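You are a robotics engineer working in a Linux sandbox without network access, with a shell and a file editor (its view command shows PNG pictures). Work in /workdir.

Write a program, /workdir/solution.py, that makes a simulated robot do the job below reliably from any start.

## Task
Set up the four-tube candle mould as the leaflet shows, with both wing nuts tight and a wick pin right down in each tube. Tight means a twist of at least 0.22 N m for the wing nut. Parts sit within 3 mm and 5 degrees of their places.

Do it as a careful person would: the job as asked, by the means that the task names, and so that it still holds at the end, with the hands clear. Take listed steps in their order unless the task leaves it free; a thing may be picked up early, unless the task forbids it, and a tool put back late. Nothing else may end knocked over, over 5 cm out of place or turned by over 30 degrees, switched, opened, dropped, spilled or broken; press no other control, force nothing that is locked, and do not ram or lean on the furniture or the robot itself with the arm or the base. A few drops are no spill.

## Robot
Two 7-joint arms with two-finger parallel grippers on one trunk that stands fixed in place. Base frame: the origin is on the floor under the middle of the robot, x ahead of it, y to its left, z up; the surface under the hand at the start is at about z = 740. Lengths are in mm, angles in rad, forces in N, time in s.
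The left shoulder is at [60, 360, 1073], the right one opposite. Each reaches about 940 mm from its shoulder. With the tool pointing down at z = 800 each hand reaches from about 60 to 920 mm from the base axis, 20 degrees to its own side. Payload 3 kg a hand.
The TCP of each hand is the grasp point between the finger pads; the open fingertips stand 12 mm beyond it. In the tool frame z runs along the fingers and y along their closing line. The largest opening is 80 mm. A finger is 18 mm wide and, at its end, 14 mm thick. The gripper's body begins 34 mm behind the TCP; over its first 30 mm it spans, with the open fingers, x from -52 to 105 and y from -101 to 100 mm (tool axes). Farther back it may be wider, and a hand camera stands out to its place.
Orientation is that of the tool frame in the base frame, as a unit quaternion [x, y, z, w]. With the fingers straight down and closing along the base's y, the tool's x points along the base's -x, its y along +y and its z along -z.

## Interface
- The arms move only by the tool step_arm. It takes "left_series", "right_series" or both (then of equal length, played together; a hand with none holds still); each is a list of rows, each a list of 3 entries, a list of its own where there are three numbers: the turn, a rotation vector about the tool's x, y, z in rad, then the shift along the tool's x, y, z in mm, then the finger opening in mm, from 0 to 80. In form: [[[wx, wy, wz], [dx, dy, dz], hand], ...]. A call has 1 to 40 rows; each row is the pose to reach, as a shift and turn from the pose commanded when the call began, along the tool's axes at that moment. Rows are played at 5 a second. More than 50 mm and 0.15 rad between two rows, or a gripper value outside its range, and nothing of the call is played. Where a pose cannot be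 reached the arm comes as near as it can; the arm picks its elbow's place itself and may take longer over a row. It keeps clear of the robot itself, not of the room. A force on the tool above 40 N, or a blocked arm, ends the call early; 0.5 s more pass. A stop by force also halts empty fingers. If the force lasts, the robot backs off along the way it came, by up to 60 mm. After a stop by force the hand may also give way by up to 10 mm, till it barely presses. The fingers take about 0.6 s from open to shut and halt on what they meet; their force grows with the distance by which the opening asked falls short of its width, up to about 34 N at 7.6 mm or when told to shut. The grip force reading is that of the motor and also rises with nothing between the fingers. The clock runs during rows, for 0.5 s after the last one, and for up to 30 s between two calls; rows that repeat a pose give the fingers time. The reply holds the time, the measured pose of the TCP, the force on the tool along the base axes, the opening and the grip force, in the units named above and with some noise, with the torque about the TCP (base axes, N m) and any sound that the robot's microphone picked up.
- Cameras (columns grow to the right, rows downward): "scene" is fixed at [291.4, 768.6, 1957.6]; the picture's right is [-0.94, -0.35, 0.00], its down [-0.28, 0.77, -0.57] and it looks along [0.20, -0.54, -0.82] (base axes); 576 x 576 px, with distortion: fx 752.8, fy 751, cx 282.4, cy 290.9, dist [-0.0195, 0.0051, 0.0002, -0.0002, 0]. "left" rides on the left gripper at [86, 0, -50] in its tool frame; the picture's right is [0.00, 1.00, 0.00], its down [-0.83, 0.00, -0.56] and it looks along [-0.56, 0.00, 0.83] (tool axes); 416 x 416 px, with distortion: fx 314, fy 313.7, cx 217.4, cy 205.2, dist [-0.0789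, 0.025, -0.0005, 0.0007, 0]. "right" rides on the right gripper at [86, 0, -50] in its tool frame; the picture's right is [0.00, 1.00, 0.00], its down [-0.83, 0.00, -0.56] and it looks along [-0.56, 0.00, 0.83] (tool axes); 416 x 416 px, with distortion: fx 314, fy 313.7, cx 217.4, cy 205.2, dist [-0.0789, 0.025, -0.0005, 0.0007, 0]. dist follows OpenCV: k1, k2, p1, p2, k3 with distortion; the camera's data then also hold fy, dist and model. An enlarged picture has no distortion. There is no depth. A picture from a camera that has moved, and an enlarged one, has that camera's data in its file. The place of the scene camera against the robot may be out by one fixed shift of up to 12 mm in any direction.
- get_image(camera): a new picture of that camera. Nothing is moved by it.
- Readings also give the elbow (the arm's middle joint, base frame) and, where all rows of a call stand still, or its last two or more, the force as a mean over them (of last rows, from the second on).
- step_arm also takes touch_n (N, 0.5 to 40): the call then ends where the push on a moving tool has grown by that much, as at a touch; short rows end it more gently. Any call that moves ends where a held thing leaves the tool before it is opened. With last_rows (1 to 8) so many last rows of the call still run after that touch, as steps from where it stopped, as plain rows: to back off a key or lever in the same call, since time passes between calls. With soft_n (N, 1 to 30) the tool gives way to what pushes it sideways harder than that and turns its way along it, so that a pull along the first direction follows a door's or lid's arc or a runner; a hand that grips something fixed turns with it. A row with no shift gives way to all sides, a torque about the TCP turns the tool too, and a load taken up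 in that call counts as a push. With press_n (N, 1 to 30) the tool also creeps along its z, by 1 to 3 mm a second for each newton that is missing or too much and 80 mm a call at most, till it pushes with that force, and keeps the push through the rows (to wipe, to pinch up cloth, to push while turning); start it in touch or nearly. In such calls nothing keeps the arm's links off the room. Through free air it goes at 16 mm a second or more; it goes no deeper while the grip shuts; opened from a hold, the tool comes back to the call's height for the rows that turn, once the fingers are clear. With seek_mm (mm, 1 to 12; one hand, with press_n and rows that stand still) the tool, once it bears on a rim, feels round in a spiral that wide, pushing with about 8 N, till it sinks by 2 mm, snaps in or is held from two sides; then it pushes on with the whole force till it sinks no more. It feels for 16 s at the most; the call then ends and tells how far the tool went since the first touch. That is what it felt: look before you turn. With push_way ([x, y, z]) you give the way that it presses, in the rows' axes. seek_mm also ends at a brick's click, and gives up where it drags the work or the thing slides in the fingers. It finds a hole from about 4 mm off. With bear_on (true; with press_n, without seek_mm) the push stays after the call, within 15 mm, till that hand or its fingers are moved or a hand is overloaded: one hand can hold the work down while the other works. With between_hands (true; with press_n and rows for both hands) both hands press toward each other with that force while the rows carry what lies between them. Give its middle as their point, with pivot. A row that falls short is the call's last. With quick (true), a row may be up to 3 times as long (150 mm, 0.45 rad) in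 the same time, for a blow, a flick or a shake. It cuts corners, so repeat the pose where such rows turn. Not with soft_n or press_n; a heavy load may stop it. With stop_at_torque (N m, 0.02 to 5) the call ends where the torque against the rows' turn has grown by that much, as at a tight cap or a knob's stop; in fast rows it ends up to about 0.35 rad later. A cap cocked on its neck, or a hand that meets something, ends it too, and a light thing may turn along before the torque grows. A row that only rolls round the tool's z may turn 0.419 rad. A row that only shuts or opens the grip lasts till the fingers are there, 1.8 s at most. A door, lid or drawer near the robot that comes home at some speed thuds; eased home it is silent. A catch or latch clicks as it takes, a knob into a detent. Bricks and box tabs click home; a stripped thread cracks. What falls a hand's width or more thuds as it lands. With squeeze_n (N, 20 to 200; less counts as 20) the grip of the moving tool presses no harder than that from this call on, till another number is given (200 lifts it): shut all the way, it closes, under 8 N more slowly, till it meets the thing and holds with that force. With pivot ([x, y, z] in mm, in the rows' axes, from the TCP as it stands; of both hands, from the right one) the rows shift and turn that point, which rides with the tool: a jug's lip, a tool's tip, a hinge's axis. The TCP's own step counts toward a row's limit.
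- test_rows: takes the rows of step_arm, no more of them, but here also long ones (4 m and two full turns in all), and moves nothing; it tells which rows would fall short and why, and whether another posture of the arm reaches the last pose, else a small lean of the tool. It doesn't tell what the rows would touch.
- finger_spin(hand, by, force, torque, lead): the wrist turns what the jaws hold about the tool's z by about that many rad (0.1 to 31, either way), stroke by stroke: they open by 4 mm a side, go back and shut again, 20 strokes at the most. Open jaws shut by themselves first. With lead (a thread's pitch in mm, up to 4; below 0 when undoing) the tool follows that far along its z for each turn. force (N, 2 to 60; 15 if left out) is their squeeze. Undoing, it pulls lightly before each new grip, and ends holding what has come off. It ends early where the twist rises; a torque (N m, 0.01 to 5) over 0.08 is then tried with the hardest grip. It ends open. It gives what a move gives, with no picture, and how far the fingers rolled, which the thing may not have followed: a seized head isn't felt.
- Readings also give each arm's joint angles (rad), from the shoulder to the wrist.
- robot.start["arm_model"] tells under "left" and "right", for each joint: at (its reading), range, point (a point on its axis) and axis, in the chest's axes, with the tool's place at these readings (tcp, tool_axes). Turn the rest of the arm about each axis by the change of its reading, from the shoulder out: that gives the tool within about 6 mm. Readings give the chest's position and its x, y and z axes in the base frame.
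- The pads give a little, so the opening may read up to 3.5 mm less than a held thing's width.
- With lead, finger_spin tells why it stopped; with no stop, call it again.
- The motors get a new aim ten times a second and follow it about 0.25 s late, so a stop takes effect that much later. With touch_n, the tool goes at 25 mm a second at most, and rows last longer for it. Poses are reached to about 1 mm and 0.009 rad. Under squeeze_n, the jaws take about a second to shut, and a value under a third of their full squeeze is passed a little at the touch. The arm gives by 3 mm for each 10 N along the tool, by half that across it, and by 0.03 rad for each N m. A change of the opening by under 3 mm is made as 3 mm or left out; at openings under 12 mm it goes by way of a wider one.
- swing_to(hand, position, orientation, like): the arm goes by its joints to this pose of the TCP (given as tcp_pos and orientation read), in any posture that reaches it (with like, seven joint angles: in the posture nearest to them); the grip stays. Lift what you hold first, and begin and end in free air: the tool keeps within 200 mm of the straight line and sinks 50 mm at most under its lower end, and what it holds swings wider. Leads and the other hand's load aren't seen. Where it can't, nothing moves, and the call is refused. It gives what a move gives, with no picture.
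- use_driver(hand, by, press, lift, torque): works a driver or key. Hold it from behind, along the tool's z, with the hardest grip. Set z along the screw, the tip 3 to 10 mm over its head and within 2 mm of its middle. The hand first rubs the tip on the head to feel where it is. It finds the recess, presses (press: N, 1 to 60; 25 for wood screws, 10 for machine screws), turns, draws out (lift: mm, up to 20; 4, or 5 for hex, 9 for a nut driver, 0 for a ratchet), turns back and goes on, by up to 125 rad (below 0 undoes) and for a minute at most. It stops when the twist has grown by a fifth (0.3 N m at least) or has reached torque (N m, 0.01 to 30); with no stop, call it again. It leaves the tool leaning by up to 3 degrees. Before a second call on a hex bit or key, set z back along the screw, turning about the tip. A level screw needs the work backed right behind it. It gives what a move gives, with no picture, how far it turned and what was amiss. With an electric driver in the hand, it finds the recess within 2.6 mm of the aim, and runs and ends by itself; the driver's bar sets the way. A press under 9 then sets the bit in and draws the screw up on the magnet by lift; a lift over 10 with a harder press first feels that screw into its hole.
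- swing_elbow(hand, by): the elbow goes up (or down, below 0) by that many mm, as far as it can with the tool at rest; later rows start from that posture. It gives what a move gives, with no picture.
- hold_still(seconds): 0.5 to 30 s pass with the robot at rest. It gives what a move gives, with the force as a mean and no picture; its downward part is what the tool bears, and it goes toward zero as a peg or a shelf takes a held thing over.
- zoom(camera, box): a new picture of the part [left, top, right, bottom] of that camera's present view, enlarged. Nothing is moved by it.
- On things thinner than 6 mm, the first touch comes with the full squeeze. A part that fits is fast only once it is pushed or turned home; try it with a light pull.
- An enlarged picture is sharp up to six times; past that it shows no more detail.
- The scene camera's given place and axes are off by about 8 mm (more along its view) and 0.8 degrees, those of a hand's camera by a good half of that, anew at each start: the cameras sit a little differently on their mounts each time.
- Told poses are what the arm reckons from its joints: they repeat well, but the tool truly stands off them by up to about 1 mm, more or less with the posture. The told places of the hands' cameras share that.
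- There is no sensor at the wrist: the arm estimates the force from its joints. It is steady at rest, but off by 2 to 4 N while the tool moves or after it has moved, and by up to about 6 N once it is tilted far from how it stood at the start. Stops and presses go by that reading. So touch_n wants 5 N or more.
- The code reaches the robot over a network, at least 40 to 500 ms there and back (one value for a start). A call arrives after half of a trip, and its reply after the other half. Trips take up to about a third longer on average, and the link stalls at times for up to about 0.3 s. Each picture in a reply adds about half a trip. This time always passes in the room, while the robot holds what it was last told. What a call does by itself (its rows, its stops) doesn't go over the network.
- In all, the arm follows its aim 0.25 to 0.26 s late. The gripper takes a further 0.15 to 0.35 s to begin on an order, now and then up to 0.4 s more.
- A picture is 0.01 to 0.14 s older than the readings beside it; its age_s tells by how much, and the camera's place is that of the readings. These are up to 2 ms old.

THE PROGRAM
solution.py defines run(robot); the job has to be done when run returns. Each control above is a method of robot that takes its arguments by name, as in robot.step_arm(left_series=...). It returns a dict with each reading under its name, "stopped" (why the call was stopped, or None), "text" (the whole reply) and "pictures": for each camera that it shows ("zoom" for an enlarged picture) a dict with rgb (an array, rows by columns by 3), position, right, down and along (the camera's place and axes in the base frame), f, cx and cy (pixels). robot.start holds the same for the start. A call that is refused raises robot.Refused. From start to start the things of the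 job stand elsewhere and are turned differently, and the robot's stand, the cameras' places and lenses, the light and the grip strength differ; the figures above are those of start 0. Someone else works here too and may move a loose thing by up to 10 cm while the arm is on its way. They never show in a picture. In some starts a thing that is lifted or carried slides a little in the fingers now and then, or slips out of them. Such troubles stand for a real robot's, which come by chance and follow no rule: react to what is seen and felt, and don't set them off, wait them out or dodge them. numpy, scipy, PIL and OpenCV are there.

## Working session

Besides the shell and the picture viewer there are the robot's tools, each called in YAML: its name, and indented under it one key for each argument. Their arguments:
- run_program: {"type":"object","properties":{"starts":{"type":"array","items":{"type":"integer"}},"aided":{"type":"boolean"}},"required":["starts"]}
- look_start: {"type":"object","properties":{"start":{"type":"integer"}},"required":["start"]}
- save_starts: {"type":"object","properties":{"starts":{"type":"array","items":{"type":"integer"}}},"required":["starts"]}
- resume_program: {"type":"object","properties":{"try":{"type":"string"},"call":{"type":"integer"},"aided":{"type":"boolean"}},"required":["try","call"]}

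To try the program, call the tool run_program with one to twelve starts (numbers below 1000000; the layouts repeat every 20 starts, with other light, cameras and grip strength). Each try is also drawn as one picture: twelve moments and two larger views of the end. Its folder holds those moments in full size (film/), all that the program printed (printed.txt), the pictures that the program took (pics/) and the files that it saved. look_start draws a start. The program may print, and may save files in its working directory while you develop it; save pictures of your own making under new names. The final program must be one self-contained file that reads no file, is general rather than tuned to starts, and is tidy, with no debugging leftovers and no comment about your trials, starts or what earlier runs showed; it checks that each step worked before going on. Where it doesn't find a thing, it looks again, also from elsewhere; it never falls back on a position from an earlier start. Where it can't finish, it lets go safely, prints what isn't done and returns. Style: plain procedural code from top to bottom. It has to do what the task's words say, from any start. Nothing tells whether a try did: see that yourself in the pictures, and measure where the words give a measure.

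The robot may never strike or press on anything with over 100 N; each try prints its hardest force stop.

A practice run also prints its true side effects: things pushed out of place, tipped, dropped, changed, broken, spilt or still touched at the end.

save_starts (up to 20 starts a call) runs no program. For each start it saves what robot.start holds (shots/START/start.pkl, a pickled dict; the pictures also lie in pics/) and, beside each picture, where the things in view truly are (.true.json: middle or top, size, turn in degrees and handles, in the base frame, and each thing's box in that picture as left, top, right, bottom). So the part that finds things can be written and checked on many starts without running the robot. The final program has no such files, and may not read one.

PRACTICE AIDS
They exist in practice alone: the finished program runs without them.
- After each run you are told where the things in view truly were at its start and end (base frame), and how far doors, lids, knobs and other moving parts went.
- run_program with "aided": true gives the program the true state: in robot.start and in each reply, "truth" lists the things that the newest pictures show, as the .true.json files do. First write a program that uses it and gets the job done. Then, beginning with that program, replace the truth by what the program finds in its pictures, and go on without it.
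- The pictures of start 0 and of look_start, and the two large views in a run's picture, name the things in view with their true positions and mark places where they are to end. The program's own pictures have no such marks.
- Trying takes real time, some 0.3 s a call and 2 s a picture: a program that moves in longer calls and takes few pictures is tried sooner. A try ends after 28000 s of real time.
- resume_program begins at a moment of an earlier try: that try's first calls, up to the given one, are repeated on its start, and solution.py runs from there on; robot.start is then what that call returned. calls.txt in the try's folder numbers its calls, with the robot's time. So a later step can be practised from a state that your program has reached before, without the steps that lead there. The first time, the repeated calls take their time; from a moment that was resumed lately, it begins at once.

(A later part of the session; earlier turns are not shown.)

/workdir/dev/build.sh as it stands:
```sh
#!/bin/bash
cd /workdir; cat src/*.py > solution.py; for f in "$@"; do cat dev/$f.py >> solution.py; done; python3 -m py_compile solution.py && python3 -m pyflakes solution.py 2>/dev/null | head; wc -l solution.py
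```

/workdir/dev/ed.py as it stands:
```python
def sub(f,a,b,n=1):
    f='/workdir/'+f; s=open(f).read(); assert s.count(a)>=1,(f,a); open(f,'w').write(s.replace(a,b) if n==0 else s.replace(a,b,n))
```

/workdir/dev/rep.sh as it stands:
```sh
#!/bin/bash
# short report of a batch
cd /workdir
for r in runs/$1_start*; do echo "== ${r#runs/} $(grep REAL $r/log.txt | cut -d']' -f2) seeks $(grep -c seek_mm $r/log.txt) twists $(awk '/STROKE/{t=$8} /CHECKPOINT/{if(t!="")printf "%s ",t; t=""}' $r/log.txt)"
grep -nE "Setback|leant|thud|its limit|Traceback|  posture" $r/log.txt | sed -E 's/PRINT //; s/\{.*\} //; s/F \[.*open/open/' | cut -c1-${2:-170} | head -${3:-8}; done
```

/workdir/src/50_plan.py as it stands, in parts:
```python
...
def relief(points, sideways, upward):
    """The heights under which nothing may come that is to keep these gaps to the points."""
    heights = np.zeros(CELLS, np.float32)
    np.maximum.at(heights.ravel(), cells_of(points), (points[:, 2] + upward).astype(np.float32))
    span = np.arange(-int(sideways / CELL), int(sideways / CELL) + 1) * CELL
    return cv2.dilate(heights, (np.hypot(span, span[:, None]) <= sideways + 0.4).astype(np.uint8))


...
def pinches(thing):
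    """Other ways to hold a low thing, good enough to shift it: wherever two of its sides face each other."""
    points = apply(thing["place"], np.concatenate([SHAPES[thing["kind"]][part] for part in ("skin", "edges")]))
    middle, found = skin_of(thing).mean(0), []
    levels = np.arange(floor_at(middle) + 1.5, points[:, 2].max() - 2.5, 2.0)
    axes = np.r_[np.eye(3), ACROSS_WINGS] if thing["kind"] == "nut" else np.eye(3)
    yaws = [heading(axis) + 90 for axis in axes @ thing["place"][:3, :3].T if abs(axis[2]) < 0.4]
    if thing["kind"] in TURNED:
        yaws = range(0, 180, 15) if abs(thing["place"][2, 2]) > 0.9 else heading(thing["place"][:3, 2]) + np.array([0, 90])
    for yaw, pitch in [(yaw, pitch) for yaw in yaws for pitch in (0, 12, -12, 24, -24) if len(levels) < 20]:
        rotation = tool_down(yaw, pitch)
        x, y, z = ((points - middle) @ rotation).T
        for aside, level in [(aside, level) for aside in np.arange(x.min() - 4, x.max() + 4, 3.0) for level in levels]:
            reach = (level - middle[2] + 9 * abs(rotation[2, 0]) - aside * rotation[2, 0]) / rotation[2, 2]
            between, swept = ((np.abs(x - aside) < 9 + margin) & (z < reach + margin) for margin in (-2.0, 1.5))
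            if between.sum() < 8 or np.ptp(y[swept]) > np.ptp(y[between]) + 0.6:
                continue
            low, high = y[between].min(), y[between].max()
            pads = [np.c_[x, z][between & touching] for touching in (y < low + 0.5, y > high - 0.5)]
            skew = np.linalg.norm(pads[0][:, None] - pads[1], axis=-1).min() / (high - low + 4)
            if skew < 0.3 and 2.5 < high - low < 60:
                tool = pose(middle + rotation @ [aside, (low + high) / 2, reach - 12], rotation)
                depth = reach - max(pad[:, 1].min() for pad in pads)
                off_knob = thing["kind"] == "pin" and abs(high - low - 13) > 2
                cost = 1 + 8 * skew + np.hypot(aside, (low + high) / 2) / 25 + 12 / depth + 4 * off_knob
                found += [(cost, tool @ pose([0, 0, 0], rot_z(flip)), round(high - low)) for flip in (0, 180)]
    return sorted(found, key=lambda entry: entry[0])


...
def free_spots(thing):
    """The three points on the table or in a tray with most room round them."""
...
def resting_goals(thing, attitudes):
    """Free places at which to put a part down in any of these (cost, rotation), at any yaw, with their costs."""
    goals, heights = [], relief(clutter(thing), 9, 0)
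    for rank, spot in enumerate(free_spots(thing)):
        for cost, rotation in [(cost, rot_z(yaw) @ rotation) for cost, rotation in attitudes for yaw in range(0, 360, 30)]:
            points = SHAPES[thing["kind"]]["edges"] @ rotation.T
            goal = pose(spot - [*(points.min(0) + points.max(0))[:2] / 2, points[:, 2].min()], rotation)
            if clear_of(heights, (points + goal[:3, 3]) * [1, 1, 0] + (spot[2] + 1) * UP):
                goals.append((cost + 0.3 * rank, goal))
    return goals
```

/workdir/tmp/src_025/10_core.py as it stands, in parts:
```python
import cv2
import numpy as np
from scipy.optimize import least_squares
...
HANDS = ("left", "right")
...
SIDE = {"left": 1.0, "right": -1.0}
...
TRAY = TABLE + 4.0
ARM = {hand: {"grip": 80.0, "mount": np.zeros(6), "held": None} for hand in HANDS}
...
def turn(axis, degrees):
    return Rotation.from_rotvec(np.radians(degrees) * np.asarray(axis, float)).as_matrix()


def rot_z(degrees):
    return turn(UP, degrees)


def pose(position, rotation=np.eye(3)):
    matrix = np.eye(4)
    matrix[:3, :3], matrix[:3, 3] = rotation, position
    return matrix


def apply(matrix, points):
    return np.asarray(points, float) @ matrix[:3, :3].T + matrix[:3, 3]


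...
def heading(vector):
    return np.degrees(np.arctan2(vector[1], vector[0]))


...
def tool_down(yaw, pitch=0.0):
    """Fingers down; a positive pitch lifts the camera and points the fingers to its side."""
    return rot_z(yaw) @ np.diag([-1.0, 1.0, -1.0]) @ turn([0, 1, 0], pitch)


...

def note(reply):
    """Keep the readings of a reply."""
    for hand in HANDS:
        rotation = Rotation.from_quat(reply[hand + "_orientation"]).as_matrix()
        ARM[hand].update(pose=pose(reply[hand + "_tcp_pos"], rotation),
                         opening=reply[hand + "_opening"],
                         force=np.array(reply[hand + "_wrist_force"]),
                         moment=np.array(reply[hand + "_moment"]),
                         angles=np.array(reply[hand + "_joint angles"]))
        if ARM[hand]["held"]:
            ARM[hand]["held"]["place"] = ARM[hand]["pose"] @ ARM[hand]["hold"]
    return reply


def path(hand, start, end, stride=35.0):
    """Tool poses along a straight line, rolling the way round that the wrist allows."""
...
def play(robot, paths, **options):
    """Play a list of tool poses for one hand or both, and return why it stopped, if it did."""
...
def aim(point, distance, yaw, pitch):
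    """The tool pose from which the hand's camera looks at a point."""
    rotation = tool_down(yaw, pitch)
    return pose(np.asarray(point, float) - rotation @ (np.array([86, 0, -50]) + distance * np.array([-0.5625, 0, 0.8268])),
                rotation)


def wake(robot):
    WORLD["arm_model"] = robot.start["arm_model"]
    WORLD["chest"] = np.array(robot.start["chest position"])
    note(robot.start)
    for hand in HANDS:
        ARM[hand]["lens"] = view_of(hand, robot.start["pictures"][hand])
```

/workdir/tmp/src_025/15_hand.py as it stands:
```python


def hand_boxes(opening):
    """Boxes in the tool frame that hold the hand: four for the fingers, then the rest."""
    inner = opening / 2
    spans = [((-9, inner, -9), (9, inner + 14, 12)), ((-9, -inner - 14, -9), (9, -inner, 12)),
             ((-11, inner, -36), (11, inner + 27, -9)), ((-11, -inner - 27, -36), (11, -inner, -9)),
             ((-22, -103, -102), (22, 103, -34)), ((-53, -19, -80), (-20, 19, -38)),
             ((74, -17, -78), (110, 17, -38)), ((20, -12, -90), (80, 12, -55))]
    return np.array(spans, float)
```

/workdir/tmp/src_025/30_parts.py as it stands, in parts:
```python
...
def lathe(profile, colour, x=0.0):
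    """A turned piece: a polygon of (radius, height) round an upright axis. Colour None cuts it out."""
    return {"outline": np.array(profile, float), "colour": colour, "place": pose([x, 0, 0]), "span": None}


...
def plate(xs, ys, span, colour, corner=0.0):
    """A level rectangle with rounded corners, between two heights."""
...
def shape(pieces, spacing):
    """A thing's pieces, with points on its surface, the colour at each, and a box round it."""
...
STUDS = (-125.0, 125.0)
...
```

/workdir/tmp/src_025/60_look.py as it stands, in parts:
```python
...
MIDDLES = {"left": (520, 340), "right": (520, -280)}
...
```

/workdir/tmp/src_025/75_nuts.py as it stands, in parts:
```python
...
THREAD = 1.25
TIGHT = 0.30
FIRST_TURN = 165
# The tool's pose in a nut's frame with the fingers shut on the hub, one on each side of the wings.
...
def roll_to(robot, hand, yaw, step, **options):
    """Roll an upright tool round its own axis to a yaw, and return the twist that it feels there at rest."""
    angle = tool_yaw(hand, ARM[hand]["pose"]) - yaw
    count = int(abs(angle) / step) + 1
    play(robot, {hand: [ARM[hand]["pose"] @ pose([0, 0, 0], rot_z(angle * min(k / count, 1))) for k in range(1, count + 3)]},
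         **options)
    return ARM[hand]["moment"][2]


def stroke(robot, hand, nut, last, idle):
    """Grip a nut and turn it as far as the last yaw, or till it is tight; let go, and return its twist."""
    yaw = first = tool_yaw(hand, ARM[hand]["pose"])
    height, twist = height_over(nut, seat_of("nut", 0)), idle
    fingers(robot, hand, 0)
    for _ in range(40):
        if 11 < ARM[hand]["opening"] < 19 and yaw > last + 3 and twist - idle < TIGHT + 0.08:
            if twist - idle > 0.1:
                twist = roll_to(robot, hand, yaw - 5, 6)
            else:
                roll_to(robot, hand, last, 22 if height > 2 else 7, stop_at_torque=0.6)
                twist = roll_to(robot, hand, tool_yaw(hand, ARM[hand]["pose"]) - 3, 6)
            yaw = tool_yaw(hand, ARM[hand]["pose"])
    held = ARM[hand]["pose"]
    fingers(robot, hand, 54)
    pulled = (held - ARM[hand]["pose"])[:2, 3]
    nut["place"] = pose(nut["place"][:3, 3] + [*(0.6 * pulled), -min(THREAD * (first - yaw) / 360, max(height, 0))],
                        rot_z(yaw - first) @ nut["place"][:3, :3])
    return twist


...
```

```bash
cd /workdir; grep EXP runs/027_start40/log.txt | cut -d']' -f2- | cut -c1-170
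```

```text
 EXP [-0.15 -0.15 -0.15 -0.16] [-0.17 -0.18 -0.18 -0.18] shift [0. 0. 0.] yaw -0.05 F [1.  3.6 1.2] [ 0.7 -1.5  1.1]
 EXP [-0.13 -0.14 -0.14 -0.14] [-0.16 -0.15 -0.15 -0.16] shift [0.  0.1 0. ] yaw 0.05 F [-1.9  2.2 -0.5] [ 0.6 -1.9 -0.4]
 EXP [-0.19 -0.19 -0.2  -0.2 ] [-0.17 -0.17 -0.18 -0.17] shift [0.  0.1 0. ] yaw -0.15 F [-2.8  2.   0.7] [ 0.9 -1.5  1.2]
 EXP [-0.03 -0.04 -0.02 -0.03] [-0.05 -0.06 -0.05 -0.05] shift [0. 0. 0.] yaw -0.26 F [-4.   4.  -1.1] [-1.  -0.5 -1. ]
 EXP [-0.06 -0.05 -0.05 -0.04] [-0.06 -0.06 -0.07 -0.06] shift [0.  0.1 0. ] yaw -0.26 F [-4.5  1.4 -0.4] [-0.1 -1.6 -1. ]
 EXP [-0.1  -0.1  -0.1  -0.11] [-0.12 -0.12 -0.12 -0.11] shift [-0.1  0.1  0. ] yaw -0.26 F [-2.9  2.8  0.9] [-0.9 -1.6 -0.1]
 EXP [-0.04 -0.05 -0.04 -0.04] [-0.02 -0.01  0.   -0.02] shift [ 0.6 -0.9  0. ] yaw 0.00 F [-2.4  1.   1.8] [-0.9 -1.3  0.1]
 EXP [-0.21 -0.2  -0.21 -0.2 ] [-0.19 -0.18 -0.19 -0.19] shift [ 0.6 -0.8  0.9] yaw 0.00 F [-3.8  1.4 -0.7] [-0.5 -2.1  1. ]
 EXP [-0.04 -0.04 -0.05 -0.06] [-0.09 -0.08 -0.08 -0.08] shift [-0.5  0.7  0. ] yaw -0.00 F [ 0.  -3.8  0.6] [-1.7 -2.9  1.5]
 EXP [-0.21 -0.23 -0.22 -0.21] [-0.21 -0.21 -0.21 -0.22] shift [0.  0.  0.1] yaw 0.00 F [-0.9 -2.   0.2] [-0.8 -1.8  0.1]
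 EXP [-0.14 -0.14 -0.15 -0.15] [-0.15 -0.15 -0.16 -0.15] shift [ 0.9 -0.8  1.4] yaw 0.00 F [-5.   0.7  1.3] [ 0.2 -2.2  0.9]
 EXP [0.35 0.25 0.2  0.17] [-0.04 -0.04 -0.04 -0.04] shift [0. 0. 0.] yaw -0.46 F [-2.1 -0.3  0. ] [-2.7 -0.9 -0.2]
 EXP [ 0.   -0.02 -0.02 -0.02] [0.01 0.01 0.01 0.01] shift [0. 0. 0.] yaw -0.26 F [-7.9 -0.7  0.9] [-1.1 -0.3  0.6]
 EXP [-0.06 -0.06 -0.06 -0.07] [-0.14 -0.14 -0.14 -0.14] shift [ 1.4 -1.2 -0.1] yaw 0.00 F [-2.6 -0.2 -0.4] [ 0.  -0.1  0.2]
 EXP [-0.09 -0.1  -0.1  -0.1 ] [-0.23 -0.23 -0.23 -0.23] shift [-0.8  1.   1.1] yaw 0.00 F [ 0.4 -2.7  1.2] [0.9 0.1 0.8]
 EXP [-0.1  -0.1  -0.1  -0.11] [-0.17 -0.17 -0.17 -0.18] shift [0.  0.  0.1] yaw -0.26 F [-3.3  2.4 -0.6] [-0.9 -0.1 -0.6]
 EXP [0.03 0.02 0.01 0.01] [-0.09 -0.09 -0.09 -0.09] shift [ 0.5 -0.6  0. ] yaw 0.00 F [-4.4  0.7  1.2] [-0.7 -0.7  1.6]
 EXP [-0.13 -0.13 -0.13 -0.13] [-0.1  -0.11 -0.11 -0.11] shift [0.2 0.  0.7] yaw -0.51 F [-1.2 -2.7 -2.1] [-0.4 -1.7  2.3]
 EXP [-0.21 -0.22 -0.21 -0.2 ] [-0.1  -0.09 -0.1  -0.1 ] shift [0.1 0.2 1. ] yaw 0.00 F [-0.6 -1.6 -1.4] [-1.4 -1.1 -0.2]
 EXP [0.01 0.03 0.05 0.01] [0.04 0.04 0.03 0.04] shift [0.  0.  0.7] yaw 0.00 F [-3.8 -2.9 -3.6] [-2.8 -1.9  0.7]
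 EXP [0.03 0.02 0.02 0.02] [-0.06 -0.07 -0.06 -0.07] shift [ 0.7 -0.7  0.9] yaw -0.10 F [-4.6 -0.9  0. ] [-1.9 -0.3  0.2]
 EXP [-0.24 -0.23 -0.25 -0.25] [-0.3  -0.28 -0.3  -0.31] shift [-0.8  0.6  0.8] yaw 0.51 F [ 2.2 -2.2  0.3] [ 0.3 -0.6  1.2]
 EXP [-0.04 -0.14 -0.12 -0.13] [-0.09 -0.09 -0.09 -0.09] shift [0.5 0.1 0.5] yaw 0.00 F [-2.4 -1.7 -2.9] [0.3 0.2 1. ]
 EXP [0.3  0.18 0.15 0.15] [-0.08 -0.08 -0.08 -0.08] shift [0.1 0.  0.1] yaw -0.51 F [0.4 0.1 0.2] [-0.4 -0.2  1. ]
```

```bash
cd /workdir && cat > /tmp/e.py <<'EOF'
exec(open('/workdir/dev/ed.py').read())
sub('src/75_nuts.py','TIGHT = 0.30\n','# The twist to be felt, in N m: the 0.22 that is asked for, and a margin for the error of the reading.\nTIGHT = 0.36\n')
sub('src/75_nuts.py','TIGHT + 0.08','TIGHT + 0.1')
EOF
python3 /tmp/e.py; awk 'length>120 {print FILENAME":"FNR": "$0}' src/*.py; python3 -m pycodestyle --version
```

```text
src/10_core.py:105:     angles = np.array([-SIDE[hand] * np.radians(azimuth), 0.3, 0, 2.0, 0, 0.8, np.radians(roll)]) if near is None else near
src/10_core.py:165:             series[hand] = [[w.tolist(), step[:3, 3].tolist(), float(ARM[hand]["grip"])] for w, step in zip(turns, steps)]
src/10_core.py:247:     return pose(np.asarray(point, float) - rotation @ (np.array([86, 0, -50]) + distance * np.array([-0.5625, 0, 0.8268])),
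src/30_parts.py:95:         grid = np.stack(np.meshgrid(*(np.arange(a + spacing / 2, b, spacing) for a, b in zip(rim.min(0), rim.max(0)))), -1)
src/30_parts.py:98:         points += [np.c_[rim, np.full(len(rim), level)] for level in np.linspace(low, high, int((high - low) / spacing) + 2)]
src/30_parts.py:122:         + [lathe([(0, 14), (7, 14), (7, 128), (4, 128), (4, 161.8), (2.9, 162.8), (0, 162.8)], "any", x) for x in STUDS],
src/30_parts.py:125:         [lathe([(1.9, 0), (20, 0), (20, 18), (14.65, 18), (14.65, 27), (12.85, 30), (11.8, 30), (1.9, 18)], "red")], 1.8),
src/30_parts.py:143:     "leaflet": shape([dict(plate((0, 305), (-210, 210), (-1, 0), "white"), place=pose([0, 0, 4], turn([0, 1, 0], -60)))],
src/45_search.py:37:         x, y, _ = np.moveaxis(apply(np.linalg.inv(leaflet["place"]), np.stack(np.broadcast_arrays(xs, ys[:, None], 0), -1)), -1, 0)
src/45_search.py:103:     return [(best[row, column], pose([chart["xs"][column], chart["ys"][row], 0], rot_z(best_yaw[row, column])) @ resting["place"])
src/50_plan.py:137:     """Sets of joint angles that lead from the first of the given ones through the others, the hand moving so far each."""
src/50_plan.py:143:     """Whether the arm can swing through sets of joint angles with itself and points in the tool frame above a relief."""
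src/50_plan.py:283:         yaws = range(0, 180, 15) if abs(thing["place"][2, 2]) > 0.9 else heading(thing["place"][:3, 2]) + np.array([0, 90])
src/50_plan.py:365:         for cost, rotation in [(cost, rot_z(yaw) @ rotation) for cost, rotation in attitudes for yaw in range(0, 360, 30)]:
src/60_look.py:26:         paths = {hand: path(hand, ARM[hand]["pose"], aim([x, MIDDLES[hand][1], TRAY], distance, yaw * SIDE[hand], pitch))
src/75_nuts.py:68:     play(robot, {hand: [ARM[hand]["pose"] @ pose([0, 0, 0], rot_z(angle * min(k / count, 1))) for k in range(1, count + 3)]},
python3.13: No module named pycodestyle
```

```bash
cd /workdir && cat > /tmp/e.py <<'EOF'
exec(open('/workdir/dev/ed.py').read())
sub('src/10_core.py','import cv2\n','''"""Set up the four-tube candle mould: tip formers, tubes, trough, spacers, wing nuts and wick pins, in that order.

The hands' cameras find each thing by matching the edges and colours of its shape. For each seat in the mould a hand
and a grip are chosen that keep clear of everything else; a fallen part is stood up first. Each part is lined up by
sight, lowered by touch and looked at again in its seat, and a step that has failed is taken up anew.

Lengths are in mm and angles in degrees, but for joint angles; poses are 4 x 4 matrices in the base frame.
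"""
import cv2
''')
sub('src/10_core.py','''    angles = np.array([-SIDE[hand] * np.radians(azimuth), 0.3, 0, 2.0, 0, 0.8, np.radians(roll)]) if near is None else near
''','''    elbow_on_top = np.array([-SIDE[hand] * np.radians(azimuth), 0.3, 0, 2.0, 0, 0.8, np.radians(roll)])
    angles = elbow_on_top if near is None else near
''')
sub('src/10_core.py','''            series[hand] = [[w.tolist(), step[:3, 3].tolist(), float(ARM[hand]["grip"])] for w, step in zip(turns, steps)]
''','''            series[hand] = [[w.tolist(), step[:3, 3].tolist(), float(ARM[hand]["grip"])]
                            for w, step in zip(turns, steps)]
''')
sub('src/10_core.py','''    rotation = tool_down(yaw, pitch)
    return pose(np.asarray(point, float) - rotation @ (np.array([86, 0, -50]) + distance * np.array([-0.5625, 0, 0.8268])),
                rotation)
''','''    rotation, eye, gaze = tool_down(yaw, pitch), np.array([86, 0, -50]), np.array([-0.5625, 0, 0.8268])
    return pose(np.asarray(point, float) - rotation @ (eye + distance * gaze), rotation)
''')
sub('src/10_core.py','''def wake(robot):
''','''def wake(robot):
    """Keep what the start tells about the arms and their cameras."""
''')
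sub('src/30_parts.py','''        grid = np.stack(np.meshgrid(*(np.arange(a + spacing / 2, b, spacing) for a, b in zip(rim.min(0), rim.max(0)))), -1)
''','''        lines = [np.arange(a + spacing / 2, b, spacing) for a, b in zip(rim.min(0), rim.max(0))]
        grid, levels = np.stack(np.meshgrid(*lines), -1), np.linspace(low, high, int((high - low) / spacing) + 2)
''')
sub('src/30_parts.py','''for level in np.linspace(low, high, int((high - low) / spacing) + 2)]''','''for level in levels]''')
sub('src/30_parts.py','''        + [lathe([(0, 14), (7, 14), (7, 128), (4, 128), (4, 161.8), (2.9, 162.8), (0, 162.8)], "any", x) for x in STUDS],
        3.0),
    "former": shape(
        [lathe([(1.9, 0), (20, 0), (20, 18), (14.65, 18), (14.65, 27), (12.85, 30), (11.8, 30), (1.9, 18)], "red")], 1.8),
''','''        + [lathe([(0, 14), (7, 14), (7, 128), (4, 128), (4, 161.8), (2.9, 162.8), (0, 162.8)], "any", x)
           for x in STUDS], 3.0),
    "former": shape([lathe([(1.9, 0), (20, 0), (20, 18), (14.65, 18), (14.65, 27), (12.85, 30), (11.8, 30), (1.9, 18)],
                           "red")], 1.8),
''')
sub('src/30_parts.py','''    "leaflet": shape([dict(plate((0, 305), (-210, 210), (-1, 0), "white"), place=pose([0, 0, 4], turn([0, 1, 0], -60)))],
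                     6.0),
''','''    "leaflet": shape([dict(plate((0, 305), (-210, 210), (-1, 0), "white"),
                           place=pose([0, 0, 4], turn([0, 1, 0], -60)))], 6.0),
''')
sub('src/45_search.py','''        x, y, _ = np.moveaxis(apply(np.linalg.inv(leaflet["place"]), np.stack(np.broadcast_arrays(xs, ys[:, None], 0), -1)), -1, 0)
''','''        points = np.stack(np.broadcast_arrays(xs, ys[:, None], 0), -1)
        x, y, _ = np.moveaxis(apply(np.linalg.inv(leaflet["place"]), points), -1, 0)
''')
sub('src/45_search.py','''    return [(best[row, column], pose([chart["xs"][column], chart["ys"][row], 0], rot_z(best_yaw[row, column])) @ resting["place"])
''','''    return [(best[row, column],
             pose([chart["xs"][column], chart["ys"][row], 0], rot_z(best_yaw[row, column])) @ resting["place"])
''')
sub('src/50_plan.py','''"""Sets of joint angles that lead from the first of the given ones through the others, the hand moving so far each."""''','''"""Sets of joint angles that lead from the first stop through the others, the hand moving a stride at each."""''')
sub('src/50_plan.py','''"""Whether the arm can swing through sets of joint angles with itself and points in the tool frame above a relief."""''','''"""Whether the arm, and points in the tool frame, stay above a relief on a swing through sets of joint angles."""''')
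sub('src/50_plan.py','''        yaws = range(0, 180, 15) if abs(thing["place"][2, 2]) > 0.9 else heading(thing["place"][:3, 2]) + np.array([0, 90])
''','''        axis = thing["place"][:3, 2]
        yaws = range(0, 180, 15) if abs(axis[2]) > 0.9 else (heading(axis), heading(axis) + 90)
''')
sub('src/50_plan.py','''    for rank, spot in enumerate(free_spots(thing)):
        for cost, rotation in [(cost, rot_z(yaw) @ rotation) for cost, rotation in attitudes for yaw in range(0, 360, 30)]:
''','''    attitudes = [(cost, rot_z(yaw) @ rotation) for cost, rotation in attitudes for yaw in range(0, 360, 30)]
    for rank, spot in enumerate(free_spots(thing)):
        for cost, rotation in attitudes:
''')
sub('src/60_look.py','''        paths = {hand: path(hand, ARM[hand]["pose"], aim([x, MIDDLES[hand][1], TRAY], distance, yaw * SIDE[hand], pitch))
                 for hand in HANDS}
''','''        targets = {hand: aim([x, MIDDLES[hand][1], TRAY], distance, yaw * SIDE[hand], pitch) for hand in HANDS}
        paths = {hand: path(hand, ARM[hand]["pose"], targets[hand]) for hand in HANDS}
''')
sub('src/75_nuts.py','''    play(robot, {hand: [ARM[hand]["pose"] @ pose([0, 0, 0], rot_z(angle * min(k / count, 1))) for k in range(1, count + 3)]},
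         **options)
''','''    rolls = [pose([0, 0, 0], rot_z(angle * min(k / count, 1))) for k in range(1, count + 3)]
    play(robot, {hand: [ARM[hand]["pose"] @ roll for roll in rolls]}, **options)
''')
# the hand's boxes belong with the arms
h=open('/workdir/src/15_hand.py').read().strip('\n')
sub('src/10_core.py','def note(reply):',h+'\n\n\ndef note(reply):')
import os; os.remove('/workdir/src/15_hand.py')
s=open('/workdir/src/10_core.py').read().rstrip('\n')+'\n'; open('/workdir/src/10_core.py','w').write(s)
EOF
python3 /tmp/e.py; dev/build.sh; awk 'length>120 {print FNR": "$0}' solution.py; awk 'NF==0{b++; next} {if(b>2) print "blank", NR; b=0}' solution.py; grep -nE "\s+$" solution.py | head; for f in $(grep -oP '^def \K\w+' solution.py) $(grep -oP '^[A-Z_]+(?= =)' solution.py); do c=$(grep -cw $f solution.py); [ $c -lt 2 ] && echo unused $f; done; sed -n 1,34p solution.py
```

```text
1851 solution.py
unused run
"""Set up the four-tube candle mould: tip formers, tubes, trough, spacers, wing nuts and wick pins, in that order.

The hands' cameras find each thing by matching the edges and colours of its shape. For each seat in the mould a hand
and a grip are chosen that keep clear of everything else; a fallen part is stood up first. Each part is lined up by
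sight, lowered by touch and looked at again in its seat, and a step that has failed is taken up anew.

Lengths are in mm and angles in degrees, but for joint angles; poses are 4 x 4 matrices in the base frame.
"""
import cv2
import numpy as np
from scipy.optimize import least_squares
from scipy.spatial.transform import Rotation

HANDS = ("left", "right")
OTHER = {"left": "right", "right": "left"}
SIDE = {"left": 1.0, "right": -1.0}
UP = np.array([0.0, 0.0, 1.0])
TABLE = 740.0
TRAY = TABLE + 4.0

ARM = {hand: {"grip": 80.0, "mount": np.zeros(6), "held": None} for hand in HANDS}
WORLD = {}
THINGS = []
FAILED_POSES = []
HAND_SKINS = {}


class Trouble(Exception):
    """A step did not work out."""


# ---------------------------------------------------------------- geometry

def turn(axis, degrees):
```

```bash
cd /workdir && dev/build.sh dbg && rm -rf tmp/src_028 && cp -r src tmp/src_028
```

```text
1946 solution.py
```

run_program:
  starts: [50,53,54,57,43,72,115]

```text
start 50: the program ran to its end; ended at 1683 s after 699 calls; force stops 0; side effects: none; picture: runs/028_start50/film.png
truly, at the start (base frame, mm): mould frame middle [499.0, -13.0, 821.0], turned 28.0 degrees; tip former middle [343.0, 325.0, 759.0], turned -90.0 degrees; mould tube middle [483.0, 325.0, 799.0], turned -90.0 degrees; wick pin middle [389.0, -390.0, 826.0], turned -97.0 degrees; tip former middle [343.0, 240.0, 759.0], turned -90.0 degrees; mould tube middle [511.0, 257.0, 799.0], turned -95.0 degrees; wick pin middle [440.0, -397.0, 826.0], turned -97.0 degrees; tip former middle [405.0, 367.0, 759.0], turned -168.0 degrees; mould tube middle [556.0, 344.0, 799.0], turned 33.0 degrees; wick pin middle [490.0, -402.0, 826.0], turned -97.0 degrees; tip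 former middle [411.0, 240.0, 759.0], turned -90.0 degrees; mould tube middle [627.0, 246.0, 795.0], turned -33.0 degrees; wick pin middle [612.0, -379.0, 756.0], turned -163.0 degrees; pouring trough middle [464.0, -252.0, 756.0], turned -7.0 degrees; spacer middle [500.0, -307.0, 752.0], turned 89.0 degrees; spacer middle [558.0, -341.0, 752.0], turned -97.0 degrees
truly, at the end (base frame, mm): mould frame middle [499.0, -14.0, 821.0], turned 28.0 degrees; tip former middle [521.0, -2.0, 761.0], turned -86.0 degrees; mould tube middle [521.0, -2.0, 819.0], turned -91.0 degrees; wick pin middle [568.0, 23.0, 832.0], turned -62.0 degrees; tip former middle [568.0, 23.0, 761.0], turned -166.0 degrees; mould tube middle [568.0, 23.0, 819.0], turned 159.0 degrees; wick pin middle [521.0, -2.0, 831.0], turned -62.0 degrees; tip former middle [476.0, -26.0, 761.0], turned 177.0 degrees; mould tube middle [429.0, -51.0, 819.0], turned 32.0 degrees; wick pin middle [475.0, -27.0, 831.0], turned -63.0 degrees; tip former middle [430.0, -51.0, 761.0], turned -151.0 degrees; mould tube middle [475.0, -27.0, 819.0], turned -18.0 degrees; wick pin middle [430.0, -51.0, 831.0], turned 118.0 degrees; pouring trough middle [499.0, -14.0, 880.0], turned 28.0 degrees; spacer middle [389.0, -74.0, 885.0], turned 87.0 degrees; spacer middle [609.0, 46.0, 886.0], turned -86.0 degrees
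Setback: the right hand did not get through (stopped in row 4 (right hand): the held thing left the tool; the commanded pose is now the measured one)
Setback: the pin does not sit right
The mould is set up.

start 53: the program ran to its end; ended at 1644 s after 702 calls; force stops 0; side effects: none; picture: runs/028_start53/film.png
truly, at the start (base frame, mm): mould frame middle [579.0, 151.0, 821.0], turned -21.0 degrees; tip former middle [424.0, 444.0, 759.0], turned -88.0 degrees; mould tube middle [563.0, 449.0, 799.0], turned -88.0 degrees; wick pin middle [491.0, -299.0, 826.0], turned -90.0 degrees; tip former middle [427.0, 359.0, 759.0], turned -88.0 degrees; mould tube middle [567.0, 364.0, 799.0], turned -88.0 degrees; wick pin middle [542.0, -300.0, 826.0], turned -90.0 degrees; tip former middle [495.0, 461.0, 759.0], turned -8.0 degrees; mould tube middle [656.0, 466.0, 799.0], turned -31.0 degrees; wick pin middle [595.0, -300.0, 826.0], turned -90.0 degrees; tip former middle [499.0, 390.0, 759.0], turned -16.0 degrees; mould tube middle [724.0, 375.0, 795.0], turned 99.0 degrees; wick pin middle [834.0, -235.0, 744.0], turned -167.0 degrees; pouring trough middle [548.0, -153.0, 756.0], turned 0.0 degrees; spacer middle [578.0, -237.0, 752.0], turned -7.0 degrees; spacer middle [682.0, -242.0, 752.0], turned -110.0 degrees
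truly, at the end (base frame, mm): mould frame middle [579.0, 150.0, 821.0], turned -21.0 degrees; tip former middle [506.0, 178.0, 761.0], turned -140.0 degrees; mould tube middle [555.0, 160.0, 819.0], turned -153.0 degrees; wick pin middle [553.0, 161.0, 832.0], turned -112.0 degrees; tip former middle [652.0, 123.0, 761.0], turned 117.0 degrees; mould tube middle [652.0, 123.0, 819.0], turned 102.0 degrees; wick pin middle [506.0, 179.0, 832.0], turned -111.0 degrees; tip former middle [603.0, 142.0, 761.0], turned 30.0 degrees; mould tube middle [603.0, 142.0, 819.0], turned -67.0 degrees; wick pin middle [602.0, 142.0, 832.0], turned -111.0 degrees; tip former middle [555.0, 160.0, 761.0], turned -82.0 degrees; mould tube middle [507.0, 179.0, 819.0], turned 78.0 degrees; wick pin middle [651.0, 122.0, 832.0], turned -110.0 degrees; pouring trough middle [579.0, 151.0, 881.0], turned -21.0 degrees; spacer middle [462.0, 195.0, 886.0], turned 104.0 degrees; spacer middle [696.0, 106.0, 886.0], turned 20.0 degrees
Setback: the left hand did not get through (stopped in row 5 (left hand): the held thing left the tool; the commanded pose is now the measured one)
Setback: the nut is no longer where it was seen
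The mould is set up.

start 54: the program ran to its end; ended at 1190 s after 397 calls; force stops 0; side effects: none; picture: runs/028_start54/film.png
truly, at the start (base frame, mm): mould frame middle [483.0, 98.0, 821.0], turned -81.0 degrees; tip former middle [343.0, 425.0, 759.0], turned -90.0 degrees; mould tube middle [506.0, 457.0, 799.0], turned -60.0 degrees; wick pin middle [396.0, -303.0, 826.0], turned -90.0 degrees; tip former middle [322.0, 293.0, 759.0], turned 155.0 degrees; mould tube middle [535.0, 316.0, 799.0], turned 75.0 degrees; wick pin middle [448.0, -304.0, 826.0], turned -90.0 degrees; tip former middle [413.0, 480.0, 759.0], turned -121.0 degrees; mould tube middle [575.0, 480.0, 799.0], turned -119.0 degrees; wick pin middle [498.0, -302.0, 826.0], turned -90.0 degrees; tip former middle [411.0, 340.0, 759.0], turned -90.0 degrees; mould tube middle [624.0, 369.0, 795.0], turned -68.0 degrees; wick pin middle [653.0, -303.0, 744.0], turned 10.0 degrees; pouring trough middle [453.0, -157.0, 756.0], turned 0.0 degrees; spacer middle [483.0, -249.0, 752.0], turned 67.0 degrees; spacer middle [558.0, -233.0, 752.0], turned -90.0 degrees
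truly, at the end (base frame, mm): mould frame middle [483.0, 98.0, 821.0], turned -81.0 degrees; tip former middle [487.0, 72.0, 761.0], turned -156.0 degrees; mould tube middle [488.0, 72.0, 819.0], turned -127.0 degrees; wick pin middle [396.0, -303.0, 826.0], turned -90.0 degrees; tip former middle [480.0, 123.0, 761.0], turned 119.0 degrees; mould tube middle [480.0, 123.0, 819.0], turned 24.0 degrees; wick pin middle [448.0, -304.0, 826.0], turned -90.0 degrees; tip former middle [496.0, 20.0, 761.0], turned -83.0 degrees; mould tube middle [472.0, 175.0, 819.0], turned 175.0 degrees; wick pin middle [498.0, -302.0, 826.0], turned -90.0 degrees; tip former middle [472.0, 175.0, 761.0], turned -127.0 degrees; mould tube middle [496.0, 20.0, 819.0], turned 1.0 degrees; wick pin middle [653.0, -303.0, 744.0], turned 10.0 degrees; pouring trough middle [484.0, 98.0, 880.0], turned 99.0 degrees; spacer middle [483.0, -249.0, 752.0], turned 67.0 degrees; spacer middle [502.0, -26.0, 886.0], turned -66.0 degrees
Setback: no spacer can be brought to its seat
Setback: no spacer can be brought to its seat
Setback: no spacer can be brought to its seat
Setback: no spacer can be brought to its seat
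Setback: no spacer can be brought to its seat
Setback: no spacer can be brought to its seat
Setback: no spacer can be brought to its seat
Setback: no spacer can be brought to its seat
Setback: no spacer can be brought to its seat
Setback: no spacer can be brought to its seat
Setback: no spacer can be brought to its seat
Setback: no spacer can be brought to its seat
Setback: no spacer can be brought to its seat
Stopped: too many setbacks with the spacer
Not done: spacer at +125 mm, nut at -125 mm, nut at +125 mm, pin at -78 mm, pin at -26 mm, pin at +26 mm, pin at +78 mm

start 57: the program ran to its end; ended at 1492 s after 651 calls; force stops 0; side effects: none; picture: runs/028_start57/film.png
truly, at the start (base frame, mm): mould frame middle [529.0, -27.0, 821.0], turned 68.0 degrees; tip former middle [393.0, 325.0, 759.0], turned -90.0 degrees; mould tube middle [533.0, 325.0, 799.0], turned -90.0 degrees; wick pin middle [446.0, -403.0, 826.0], turned -90.0 degrees; tip former middle [380.0, 186.0, 759.0], turned 175.0 degrees; mould tube middle [533.0, 240.0, 799.0], turned -90.0 degrees; wick pin middle [498.0, -404.0, 826.0], turned -90.0 degrees; tip former middle [584.0, 385.0, 759.0], turned 143.0 degrees; mould tube middle [603.0, 325.0, 799.0], turned -90.0 degrees; wick pin middle [548.0, -402.0, 826.0], turned -90.0 degrees; tip former middle [470.0, 368.0, 759.0], turned 135.0 degrees; mould tube middle [678.0, 222.0, 795.0], turned -3.0 degrees; wick pin middle [717.0, -380.0, 744.0], turned -157.0 degrees; pouring trough middle [503.0, -257.0, 756.0], turned 0.0 degrees; spacer middle [537.0, -335.0, 752.0], turned -109.0 degrees; spacer middle [626.0, -352.0, 752.0], turned -53.0 degrees
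truly, at the end (base frame, mm): mould frame middle [529.0, -27.0, 821.0], turned 68.0 degrees; tip former middle [520.0, -50.0, 761.0], turned -171.0 degrees; mould tube middle [539.0, -2.0, 819.0], turned -173.0 degrees; wick pin middle [560.0, 46.0, 832.0], turned -22.0 degrees; tip former middle [500.0, -99.0, 761.0], turned -131.0 degrees; mould tube middle [500.0, -98.0, 819.0], turned -37.0 degrees; wick pin middle [520.0, -50.0, 832.0], turned -22.0 degrees; tip former middle [539.0, -2.0, 761.0], turned 180.0 degrees; mould tube middle [520.0, -50.0, 819.0], turned -172.0 degrees; wick pin middle [540.0, -3.0, 832.0], turned -23.0 degrees; tip former middle [559.0, 46.0, 761.0], turned -22.0 degrees; mould tube middle [559.0, 46.0, 819.0], turned -70.0 degrees; wick pin middle [501.0, -99.0, 832.0], turned 158.0 degrees; pouring trough middle [530.0, -26.0, 881.0], turned 68.0 degrees; spacer middle [577.0, 90.0, 886.0], turned -88.0 degrees; spacer middle [482.0, -143.0, 886.0], turned -43.0 degrees
The mould is set up.

start 43: the program ran to its end; ended at 1275 s after 456 calls; force stops 0; side effects: none; picture: runs/028_start43/film.png
truly, at the start (base frame, mm): mould frame middle [556.0, -10.0, 821.0], turned -79.0 degrees; tip former middle [397.0, 321.0, 759.0], turned -90.0 degrees; mould tube middle [554.0, 296.0, 799.0], turned -76.0 degrees; wick pin middle [446.0, -403.0, 826.0], turned -90.0 degrees; tip former middle [411.0, 213.0, 759.0], turned -60.0 degrees; mould tube middle [538.0, 237.0, 799.0], turned -90.0 degrees; wick pin middle [498.0, -404.0, 826.0], turned -90.0 degrees; tip former middle [479.0, 352.0, 759.0], turned 93.0 degrees; mould tube middle [610.0, 340.0, 799.0], turned 83.0 degrees; wick pin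 middle [550.0, -403.0, 826.0], turned -90.0 degrees; tip former middle [686.0, 220.0, 755.0], turned -43.0 degrees; mould tube middle [608.0, 237.0, 799.0], turned -90.0 degrees; wick pin middle [704.0, -371.0, 751.0], turned 134.0 degrees; pouring trough middle [503.0, -257.0, 756.0], turned 0.0 degrees; spacer middle [533.0, -351.0, 752.0], turned -93.0 degrees; spacer middle [556.0, -308.0, 752.0], turned -4.0 degrees
truly, at the end (base frame, mm): mould frame middle [556.0, -10.0, 821.0], turned -79.0 degrees; tip former middle [541.0, 66.0, 761.0], turned -124.0 degrees; mould tube middle [554.0, 296.0, 799.0], turned -76.0 degrees; wick pin middle [446.0, -403.0, 826.0], turned -90.0 degrees; tip former middle [570.0, -87.0, 761.0], turned 118.0 degrees; mould tube middle [538.0, 237.0, 799.0], turned -90.0 degrees; wick pin middle [498.0, -404.0, 826.0], turned -90.0 degrees; tip former middle [561.0, -35.0, 761.0], turned 44.0 degrees; mould tube middle [610.0, 340.0, 799.0], turned 83.0 degrees; wick pin middle [550.0, -403.0, 826.0], turned -90.0 degrees; tip former middle [653.0, 79.0, 755.0], turned 99.0 degrees; mould tube middle [608.0, 237.0, 799.0], turned -90.0 degrees; wick pin middle [704.0, -371.0, 751.0], turned 134.0 degrees; pouring trough middle [503.0, -257.0, 756.0], turned 0.0 degrees; spacer middle [533.0, -351.0, 752.0], turned -93.0 degrees; spacer middle [556.0, -308.0, 752.0], turned -4.0 degrees
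Setback: the left arm did not get through (stopped (left hand): the held thing left the tool; the commanded pose is now the measured one)
Setback: no former can be brought to its seat
Setback: no former can be brought to its seat
Stopped: too many setbacks with the former
Not done: former at +26 mm, tube at -78 mm, tube at +78 mm, tube at -26 mm, tube at +26 mm, trough at +0 mm, spacer at -125 mm, spacer at +125 mm, nut at -125 mm, nut at +125 mm, pin at -78 mm, pin at -26 mm, pin at +26 mm, pin at +78 mm

start 72: the program ran to its end; ended at 1569 s after 753 calls; force stops 0; side effects: none; picture: runs/028_start72/film.png
truly, at the start (base frame, mm): mould frame middle [642.0, 168.0, 821.0], turned 7.0 degrees; tip former middle [483.0, 426.0, 759.0], turned -87.0 degrees; mould tube middle [668.0, 436.0, 799.0], turned 97.0 degrees; wick pin middle [546.0, -303.0, 826.0], turned -90.0 degrees; tip former middle [488.0, 341.0, 759.0], turned -87.0 degrees; mould tube middle [627.0, 349.0, 799.0], turned -87.0 degrees; wick pin middle [598.0, -304.0, 826.0], turned -90.0 degrees; tip former middle [580.0, 484.0, 759.0], turned 104.0 degrees; mould tube middle [773.0, 417.0, 795.0], turned 155.0 degrees; wick pin middle [648.0, -302.0, 826.0], turned -90.0 degrees; tip former middle [573.0, 352.0, 759.0], turned -90.0 degrees; mould tube middle [694.0, 365.0, 799.0], turned -88.0 degrees; wick pin middle [842.0, -258.0, 744.0], turned 32.0 degrees; pouring trough middle [603.0, -157.0, 756.0], turned 0.0 degrees; spacer middle [664.0, -240.0, 752.0], turned 39.0 degrees; spacer middle [708.0, -233.0, 752.0], turned -90.0 degrees
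truly, at the end (base frame, mm): mould frame middle [642.0, 168.0, 821.0], turned 7.0 degrees; tip former middle [616.0, 165.0, 761.0], turned -125.0 degrees; mould tube middle [669.0, 170.0, 819.0], turned 75.0 degrees; wick pin middle [668.0, 171.0, 832.0], turned -83.0 degrees; tip former middle [720.0, 176.0, 761.0], turned 146.0 degrees; mould tube middle [564.0, 159.0, 819.0], turned -109.0 degrees; wick pin middle [720.0, 176.0, 832.0], turned 98.0 degrees; tip former middle [565.0, 159.0, 761.0], turned 52.0 degrees; mould tube middle [720.0, 176.0, 819.0], turned 13.0 degrees; wick pin middle [564.0, 159.0, 832.0], turned -83.0 degrees; tip former middle [669.0, 170.0, 761.0], turned 21.0 degrees; mould tube middle [616.0, 165.0, 819.0], turned -98.0 degrees; wick pin middle [616.0, 164.0, 832.0], turned -83.0 degrees; pouring trough middle [642.0, 168.0, 881.0], turned 7.0 degrees; spacer middle [766.0, 182.0, 886.0], turned -1.0 degrees; spacer middle [518.0, 152.0, 886.0], turned 40.0 degrees
Setback: the right hand did not get through (stopped in row 6 (right hand): the held thing left the tool; the commanded pose is now the measured one)
Setback: the right hand did not get through (stopped in row 5 (right hand): the held thing left the tool; the commanded pose is now the measured one)
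The mould is set up.

start 115: the program ran to its end; ended at 1800 s after 785 calls; force stops 0; side effects: none; picture: runs/028_start115/film.png
truly, at the start (base frame, mm): mould frame middle [489.0, -17.0, 821.0], turned 132.0 degrees; tip former middle [325.0, 320.0, 759.0], turned -82.0 degrees; mould tube middle [476.0, 348.0, 799.0], turned -114.0 degrees; wick pin middle [402.0, -404.0, 826.0], turned -88.0 degrees; tip former middle [337.0, 236.0, 759.0], turned -82.0 degrees; mould tube middle [475.0, 255.0, 799.0], turned -82.0 degrees; wick pin middle [454.0, -402.0, 826.0], turned -88.0 degrees; tip former middle [392.0, 375.0, 759.0], turned -119.0 degrees; mould tube middle [544.0, 381.0, 799.0], turned 123.0 degrees; wick pin middle [504.0, -398.0, 826.0], turned -88.0 degrees; tip former middle [404.0, 245.0, 759.0], turned -82.0 degrees; mould tube middle [548.0, 280.0, 799.0], turned 14.0 degrees; wick pin middle [600.0, -381.0, 753.0], turned -171.0 degrees; pouring trough middle [454.0, -255.0, 756.0], turned 2.0 degrees; spacer middle [484.0, -323.0, 752.0], turned 119.0 degrees; spacer middle [561.0, -340.0, 752.0], turned -5.0 degrees
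truly, at the end (base frame, mm): mould frame middle [489.0, -18.0, 821.0], turned 132.0 degrees; tip former middle [471.0, 2.0, 761.0], turned -98.0 degrees; mould tube middle [472.0, 2.0, 819.0], turned -131.0 degrees; wick pin middle [436.0, 40.0, 831.0], turned 42.0 degrees; tip former middle [542.0, -75.0, 761.0], turned 129.0 degrees; mould tube middle [506.0, -37.0, 819.0], turned -115.0 degrees; wick pin middle [471.0, 2.0, 831.0], turned -137.0 degrees; tip former middle [436.0, 40.0, 761.0], turned -138.0 degrees; mould tube middle [542.0, -75.0, 819.0], turned -74.0 degrees; wick pin middle [506.0, -36.0, 831.0], turned -138.0 degrees; tip former middle [506.0, -37.0, 761.0], turned -5.0 degrees; mould tube middle [436.0, 40.0, 819.0], turned -18.0 degrees; wick pin middle [542.0, -74.0, 832.0], turned -138.0 degrees; pouring trough middle [489.0, -17.0, 880.0], turned -47.0 degrees; spacer middle [573.0, -110.0, 886.0], turned 148.0 degrees; spacer middle [404.0, 75.0, 885.0], turned 55.0 degrees
Setback: no free way for the left hand
Setback: no free way for the left hand
Setback: no free way for the left hand
The mould is set up.
```

```bash
cd /workdir; dev/rep.sh 028 150 5; grep -E "TAKE|Setback|search|let go|CHECKP" runs/028_start43/log.txt | sed -n 18,90p | cut -c1-170; grep -hE "TAKE spacer" runs/020_start34/log.txt runs/028_start54/log.txt | cut -c1-170
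```

```text
== 028_start115  REAL 3816 s, cpu 677 s seeks 0 twists 0.61 0.54 
66:[81 202] Setback: no free way for the left hand
70:[82 217] Setback: no free way for the left hand
74:[83 231] Setback: no free way for the left hand
== 028_start43  REAL 8127 s, cpu 5929 s seeks 1 twists 
20:[32 93] swing_to l pos [587.9 -58.1 977.8] open 0.0 | heard: thud stopped (left hand): the held thing left the tool; the commanded pose is now the 
21:[32 93] Setback: the left arm did not get through (stopped (left hand): the held thing left the tool; the commanded pose is now the measured one)
160:[224 569] Setback: no former can be brought to its seat
239:[343 925] Setback: no former can be brought to its seat
== 028_start50  REAL 3483 s, cpu 443 s seeks 0 twists 0.45 0.55 
392:[527 1233] step_arm r pos [ 633.  -456.6  881.4] open 0.0 | heard: thud stopped in row 4 (right hand): the held thing left the tool; the commanded
393:[527 1233] GO FAILED [ 633.1  -456.46  901.89] miss [-0.08 -0.1  20.49] [ 0.07  0.1  -0.  ] [-0.12  0.37 -0.04  2.1   0.02  0.67  1.11] 7.9] right
394:[527 1233] Setback: the right hand did not get through (stopped in row 4 (right hand): the held thing left the tool; the commanded pose is now the
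501:[649 1557] Setback: the pin does not sit right
== 028_start53  REAL 3617 s, cpu 550 s seeks 0 twists 0.48 0.47 
21:[30 93] Setback: the left hand did not get through (stopped in row 5 (left hand): the held thing left the tool; the commanded pose is now the measu
322:[431 1028] Setback: the nut is no longer where it was seen
== 028_start54  REAL 5000 s, cpu 2867 s seeks 0 twists 
184:[229 547] Setback: no spacer can be brought to its seat
192:[245 600] Setback: no spacer can be brought to its seat
200:[259 651] Setback: no spacer can be brought to its seat
208:[273 702] Setback: no spacer can be brought to its seat
215:[286 752] Setback: no spacer can be brought to its seat
== 028_start57  REAL 3366 s, cpu 490 s seeks 2 twists 0.61 0.65 
== 028_start72  REAL 3592 s, cpu 698 s seeks 0 twists 0.45 0.39 
307:[409 823] step_arm r pos [ 561.  -215.   904.6] open 30.1 | heard: thud stopped in row 6 (right hand): the held thing left the tool; the commanded
308:[409 823] GO FAILED [ 561.04 -213.93  904.58] miss [0.62 0.64 0.58] [ 0.16 -0.16  0.4 ] [ 0.45  0.21  0.01  2.33 -1.15  0.86 -0.82] 2.9, -295.0, 1
309:[409 823] Setback: the right hand did not get through (stopped in row 6 (right hand): the held thing left the tool; the commanded pose is now the 
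332:[443 886] Setback: the right hand did not get through (stopped in row 5 (right hand): the held thing left the tool; the commanded pose is now the 
373:[503 1045]    posture left [765.4 183.2 996.4] [-0.3   0.75  0.71  1.35 -0.29  1.17 -1.36] [ 0.2   0.63  0.    1.36  0.22  1.16 -1.61]
[82 203]   let go former [569.49 -85.78 745.6 ] F [-0.1 -0.1  2.8]
[85 207] CHECKPOINT former 78
[85 207] TAKE former left cost 1.8 lean 12 yaw -0  open 43 [399.83 321.89 776.29] to seat
[103 249]   let go former [541.79  66.37 745.28] F [-1.2  0.3  1.3]
[106 252] CHECKPOINT former -26
[106 252] TAKE former left cost 0.6 lean 6 yaw -0  open 43 [480.07 352.1  776.45] to seat
[123 284]   let go former [561.14 -36.12 745.52] F [-1.4  1.3  1.9]
[126 287] CHECKPOINT former 26
[126 287] TAKE former left cost 29.9 lean 1 yaw -1  open 54 [710.96  72.86 761.01] to rest [654.05  78.08 770.14] tip 179
[139 343]   let go former [654.42  77.93 767.82] F [-1.  -0.6  2.7]
[151 359] TAKE former left cost 29.6 lean 5 yaw -58  open 54 [653.14  77.98 759.94] to rest [653.89  78.07 770.18] tip 179
[164 414]   let go former [654.44  78.35 767.49] F [-0.3  1.1  0.7]
[176 430] TAKE former left cost 29.6 lean 5 yaw -43  open 54 [653.8   78.67 760.3 ] to rest [653.89  78.04 770.17] tip 179
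[188 484]   let go former [653.85  78.04 768.04] F [-0.9  0.4  1.9]
[200 500] TAKE former left cost 29.6 lean 5 yaw -58  open 54 [652.66  78.67 761.16] to rest [653.92  78.05 770.13] tip 179
[212 553]   let go former [653.97  78.2  767.97] F [ 0.4 -0.2  1.1]
[224 569] PRINT Setback: no former can be brought to its seat
[239 622] search former 1 [([652, 80, 755], 180)]
[247 647] TAKE former left cost 29.6 lean 5 yaw -46  open 54 [653.5   78.69 760.69] to rest [653.89  78.04 770.17] tip 179
[259 700]   let go former [653.76  78.02 767.84] F [-0.4  0.2  0.6]
[271 716] TAKE former left cost 29.6 lean 1 yaw -31  open 54 [652.58  78.97 764.17] to rest [653.92  78.09 770.18] tip 179
[283 770]   let go former [654.28  77.4  768.12] F [0.  0.9 3.1]
[295 786] TAKE former left cost 29.6 lean 5 yaw -46  open 54 [653.72  77.89 761.38] to rest [653.88  78.06 770.2 ] tip 179
[307 839]   let go former [653.38  78.67 767.77] F [-1.7  1.2  3.4]
[319 856] TAKE former left cost 29.6 lean 5 yaw -47  open 54 [652.37  78.93 761.61] to rest [653.87  78.06 770.2 ] tip 179
[331 909]   let go former [654.02  77.8  767.88] F [0.4 0.5 2. ]
[343 925] PRINT Setback: no former can be brought to its seat
[358 978] search former 1 [([652, 79, 755], 180)]
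[366 1000] TAKE former left cost 29.6 lean 5 yaw -48  open 54 [653.44  77.93 761.26] to rest [653.83  78.05 770.25] tip 179
[378 1053]   let go former [654.34  77.84 767.85] F [-0.4  1.6  1.9]
[390 1070] TAKE former left cost 29.5 lean 1 yaw -34  open 54 [652.54  79.05 763.9 ] to rest [653.91  78.07 770.15] tip 179
[402 1123]   let go former [654.37  78.57 767.64] F [-0.2  0.2  2.9]
[414 1140] TAKE former left cost 29.6 lean 5 yaw -50  open 54 [653.06  79.25 761.29] to rest [653.9   78.06 770.17] tip 179
[426 1193]   let go former [653.82  78.24 767.78] F [-0.1  0.2  0.3]
[438 1209] TAKE former left cost 29.6 lean 1 yaw -35  open 54 [652.64  78.74 764.  ] to rest [653.93  78.08 770.16] tip 179
[450 1262]   let go former [653.78  78.31 767.85] F [ 1.1 -0.2  2.7]
[456 1275] CHECKPOINT end
[177 438] TAKE spacer right cost 2.3 lean 6 yaw 75  open 32 [ 557.04 -235.41  760.78] to seat
[191 478] TAKE spacer right cost 12.9 lean 24 yaw -75 slanted open 32 [ 483.47 -253.88  762.12] to rest [ 420.01 -159.99  744.  ] tip 0
[207 552] TAKE spacer right cost 2.9 lean 6 yaw 30  open 32 [ 420.6  -159.65  760.46] to seat
[209 563] TAKE spacer right cost 5.1 lean 6 yaw 0  open 32 [ 420.69 -159.99  760.46] to seat
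[195 421] TAKE spacer right cost 3.1 lean 6 yaw 75  open 32 [ 558.72 -231.54  760.46] to seat
```

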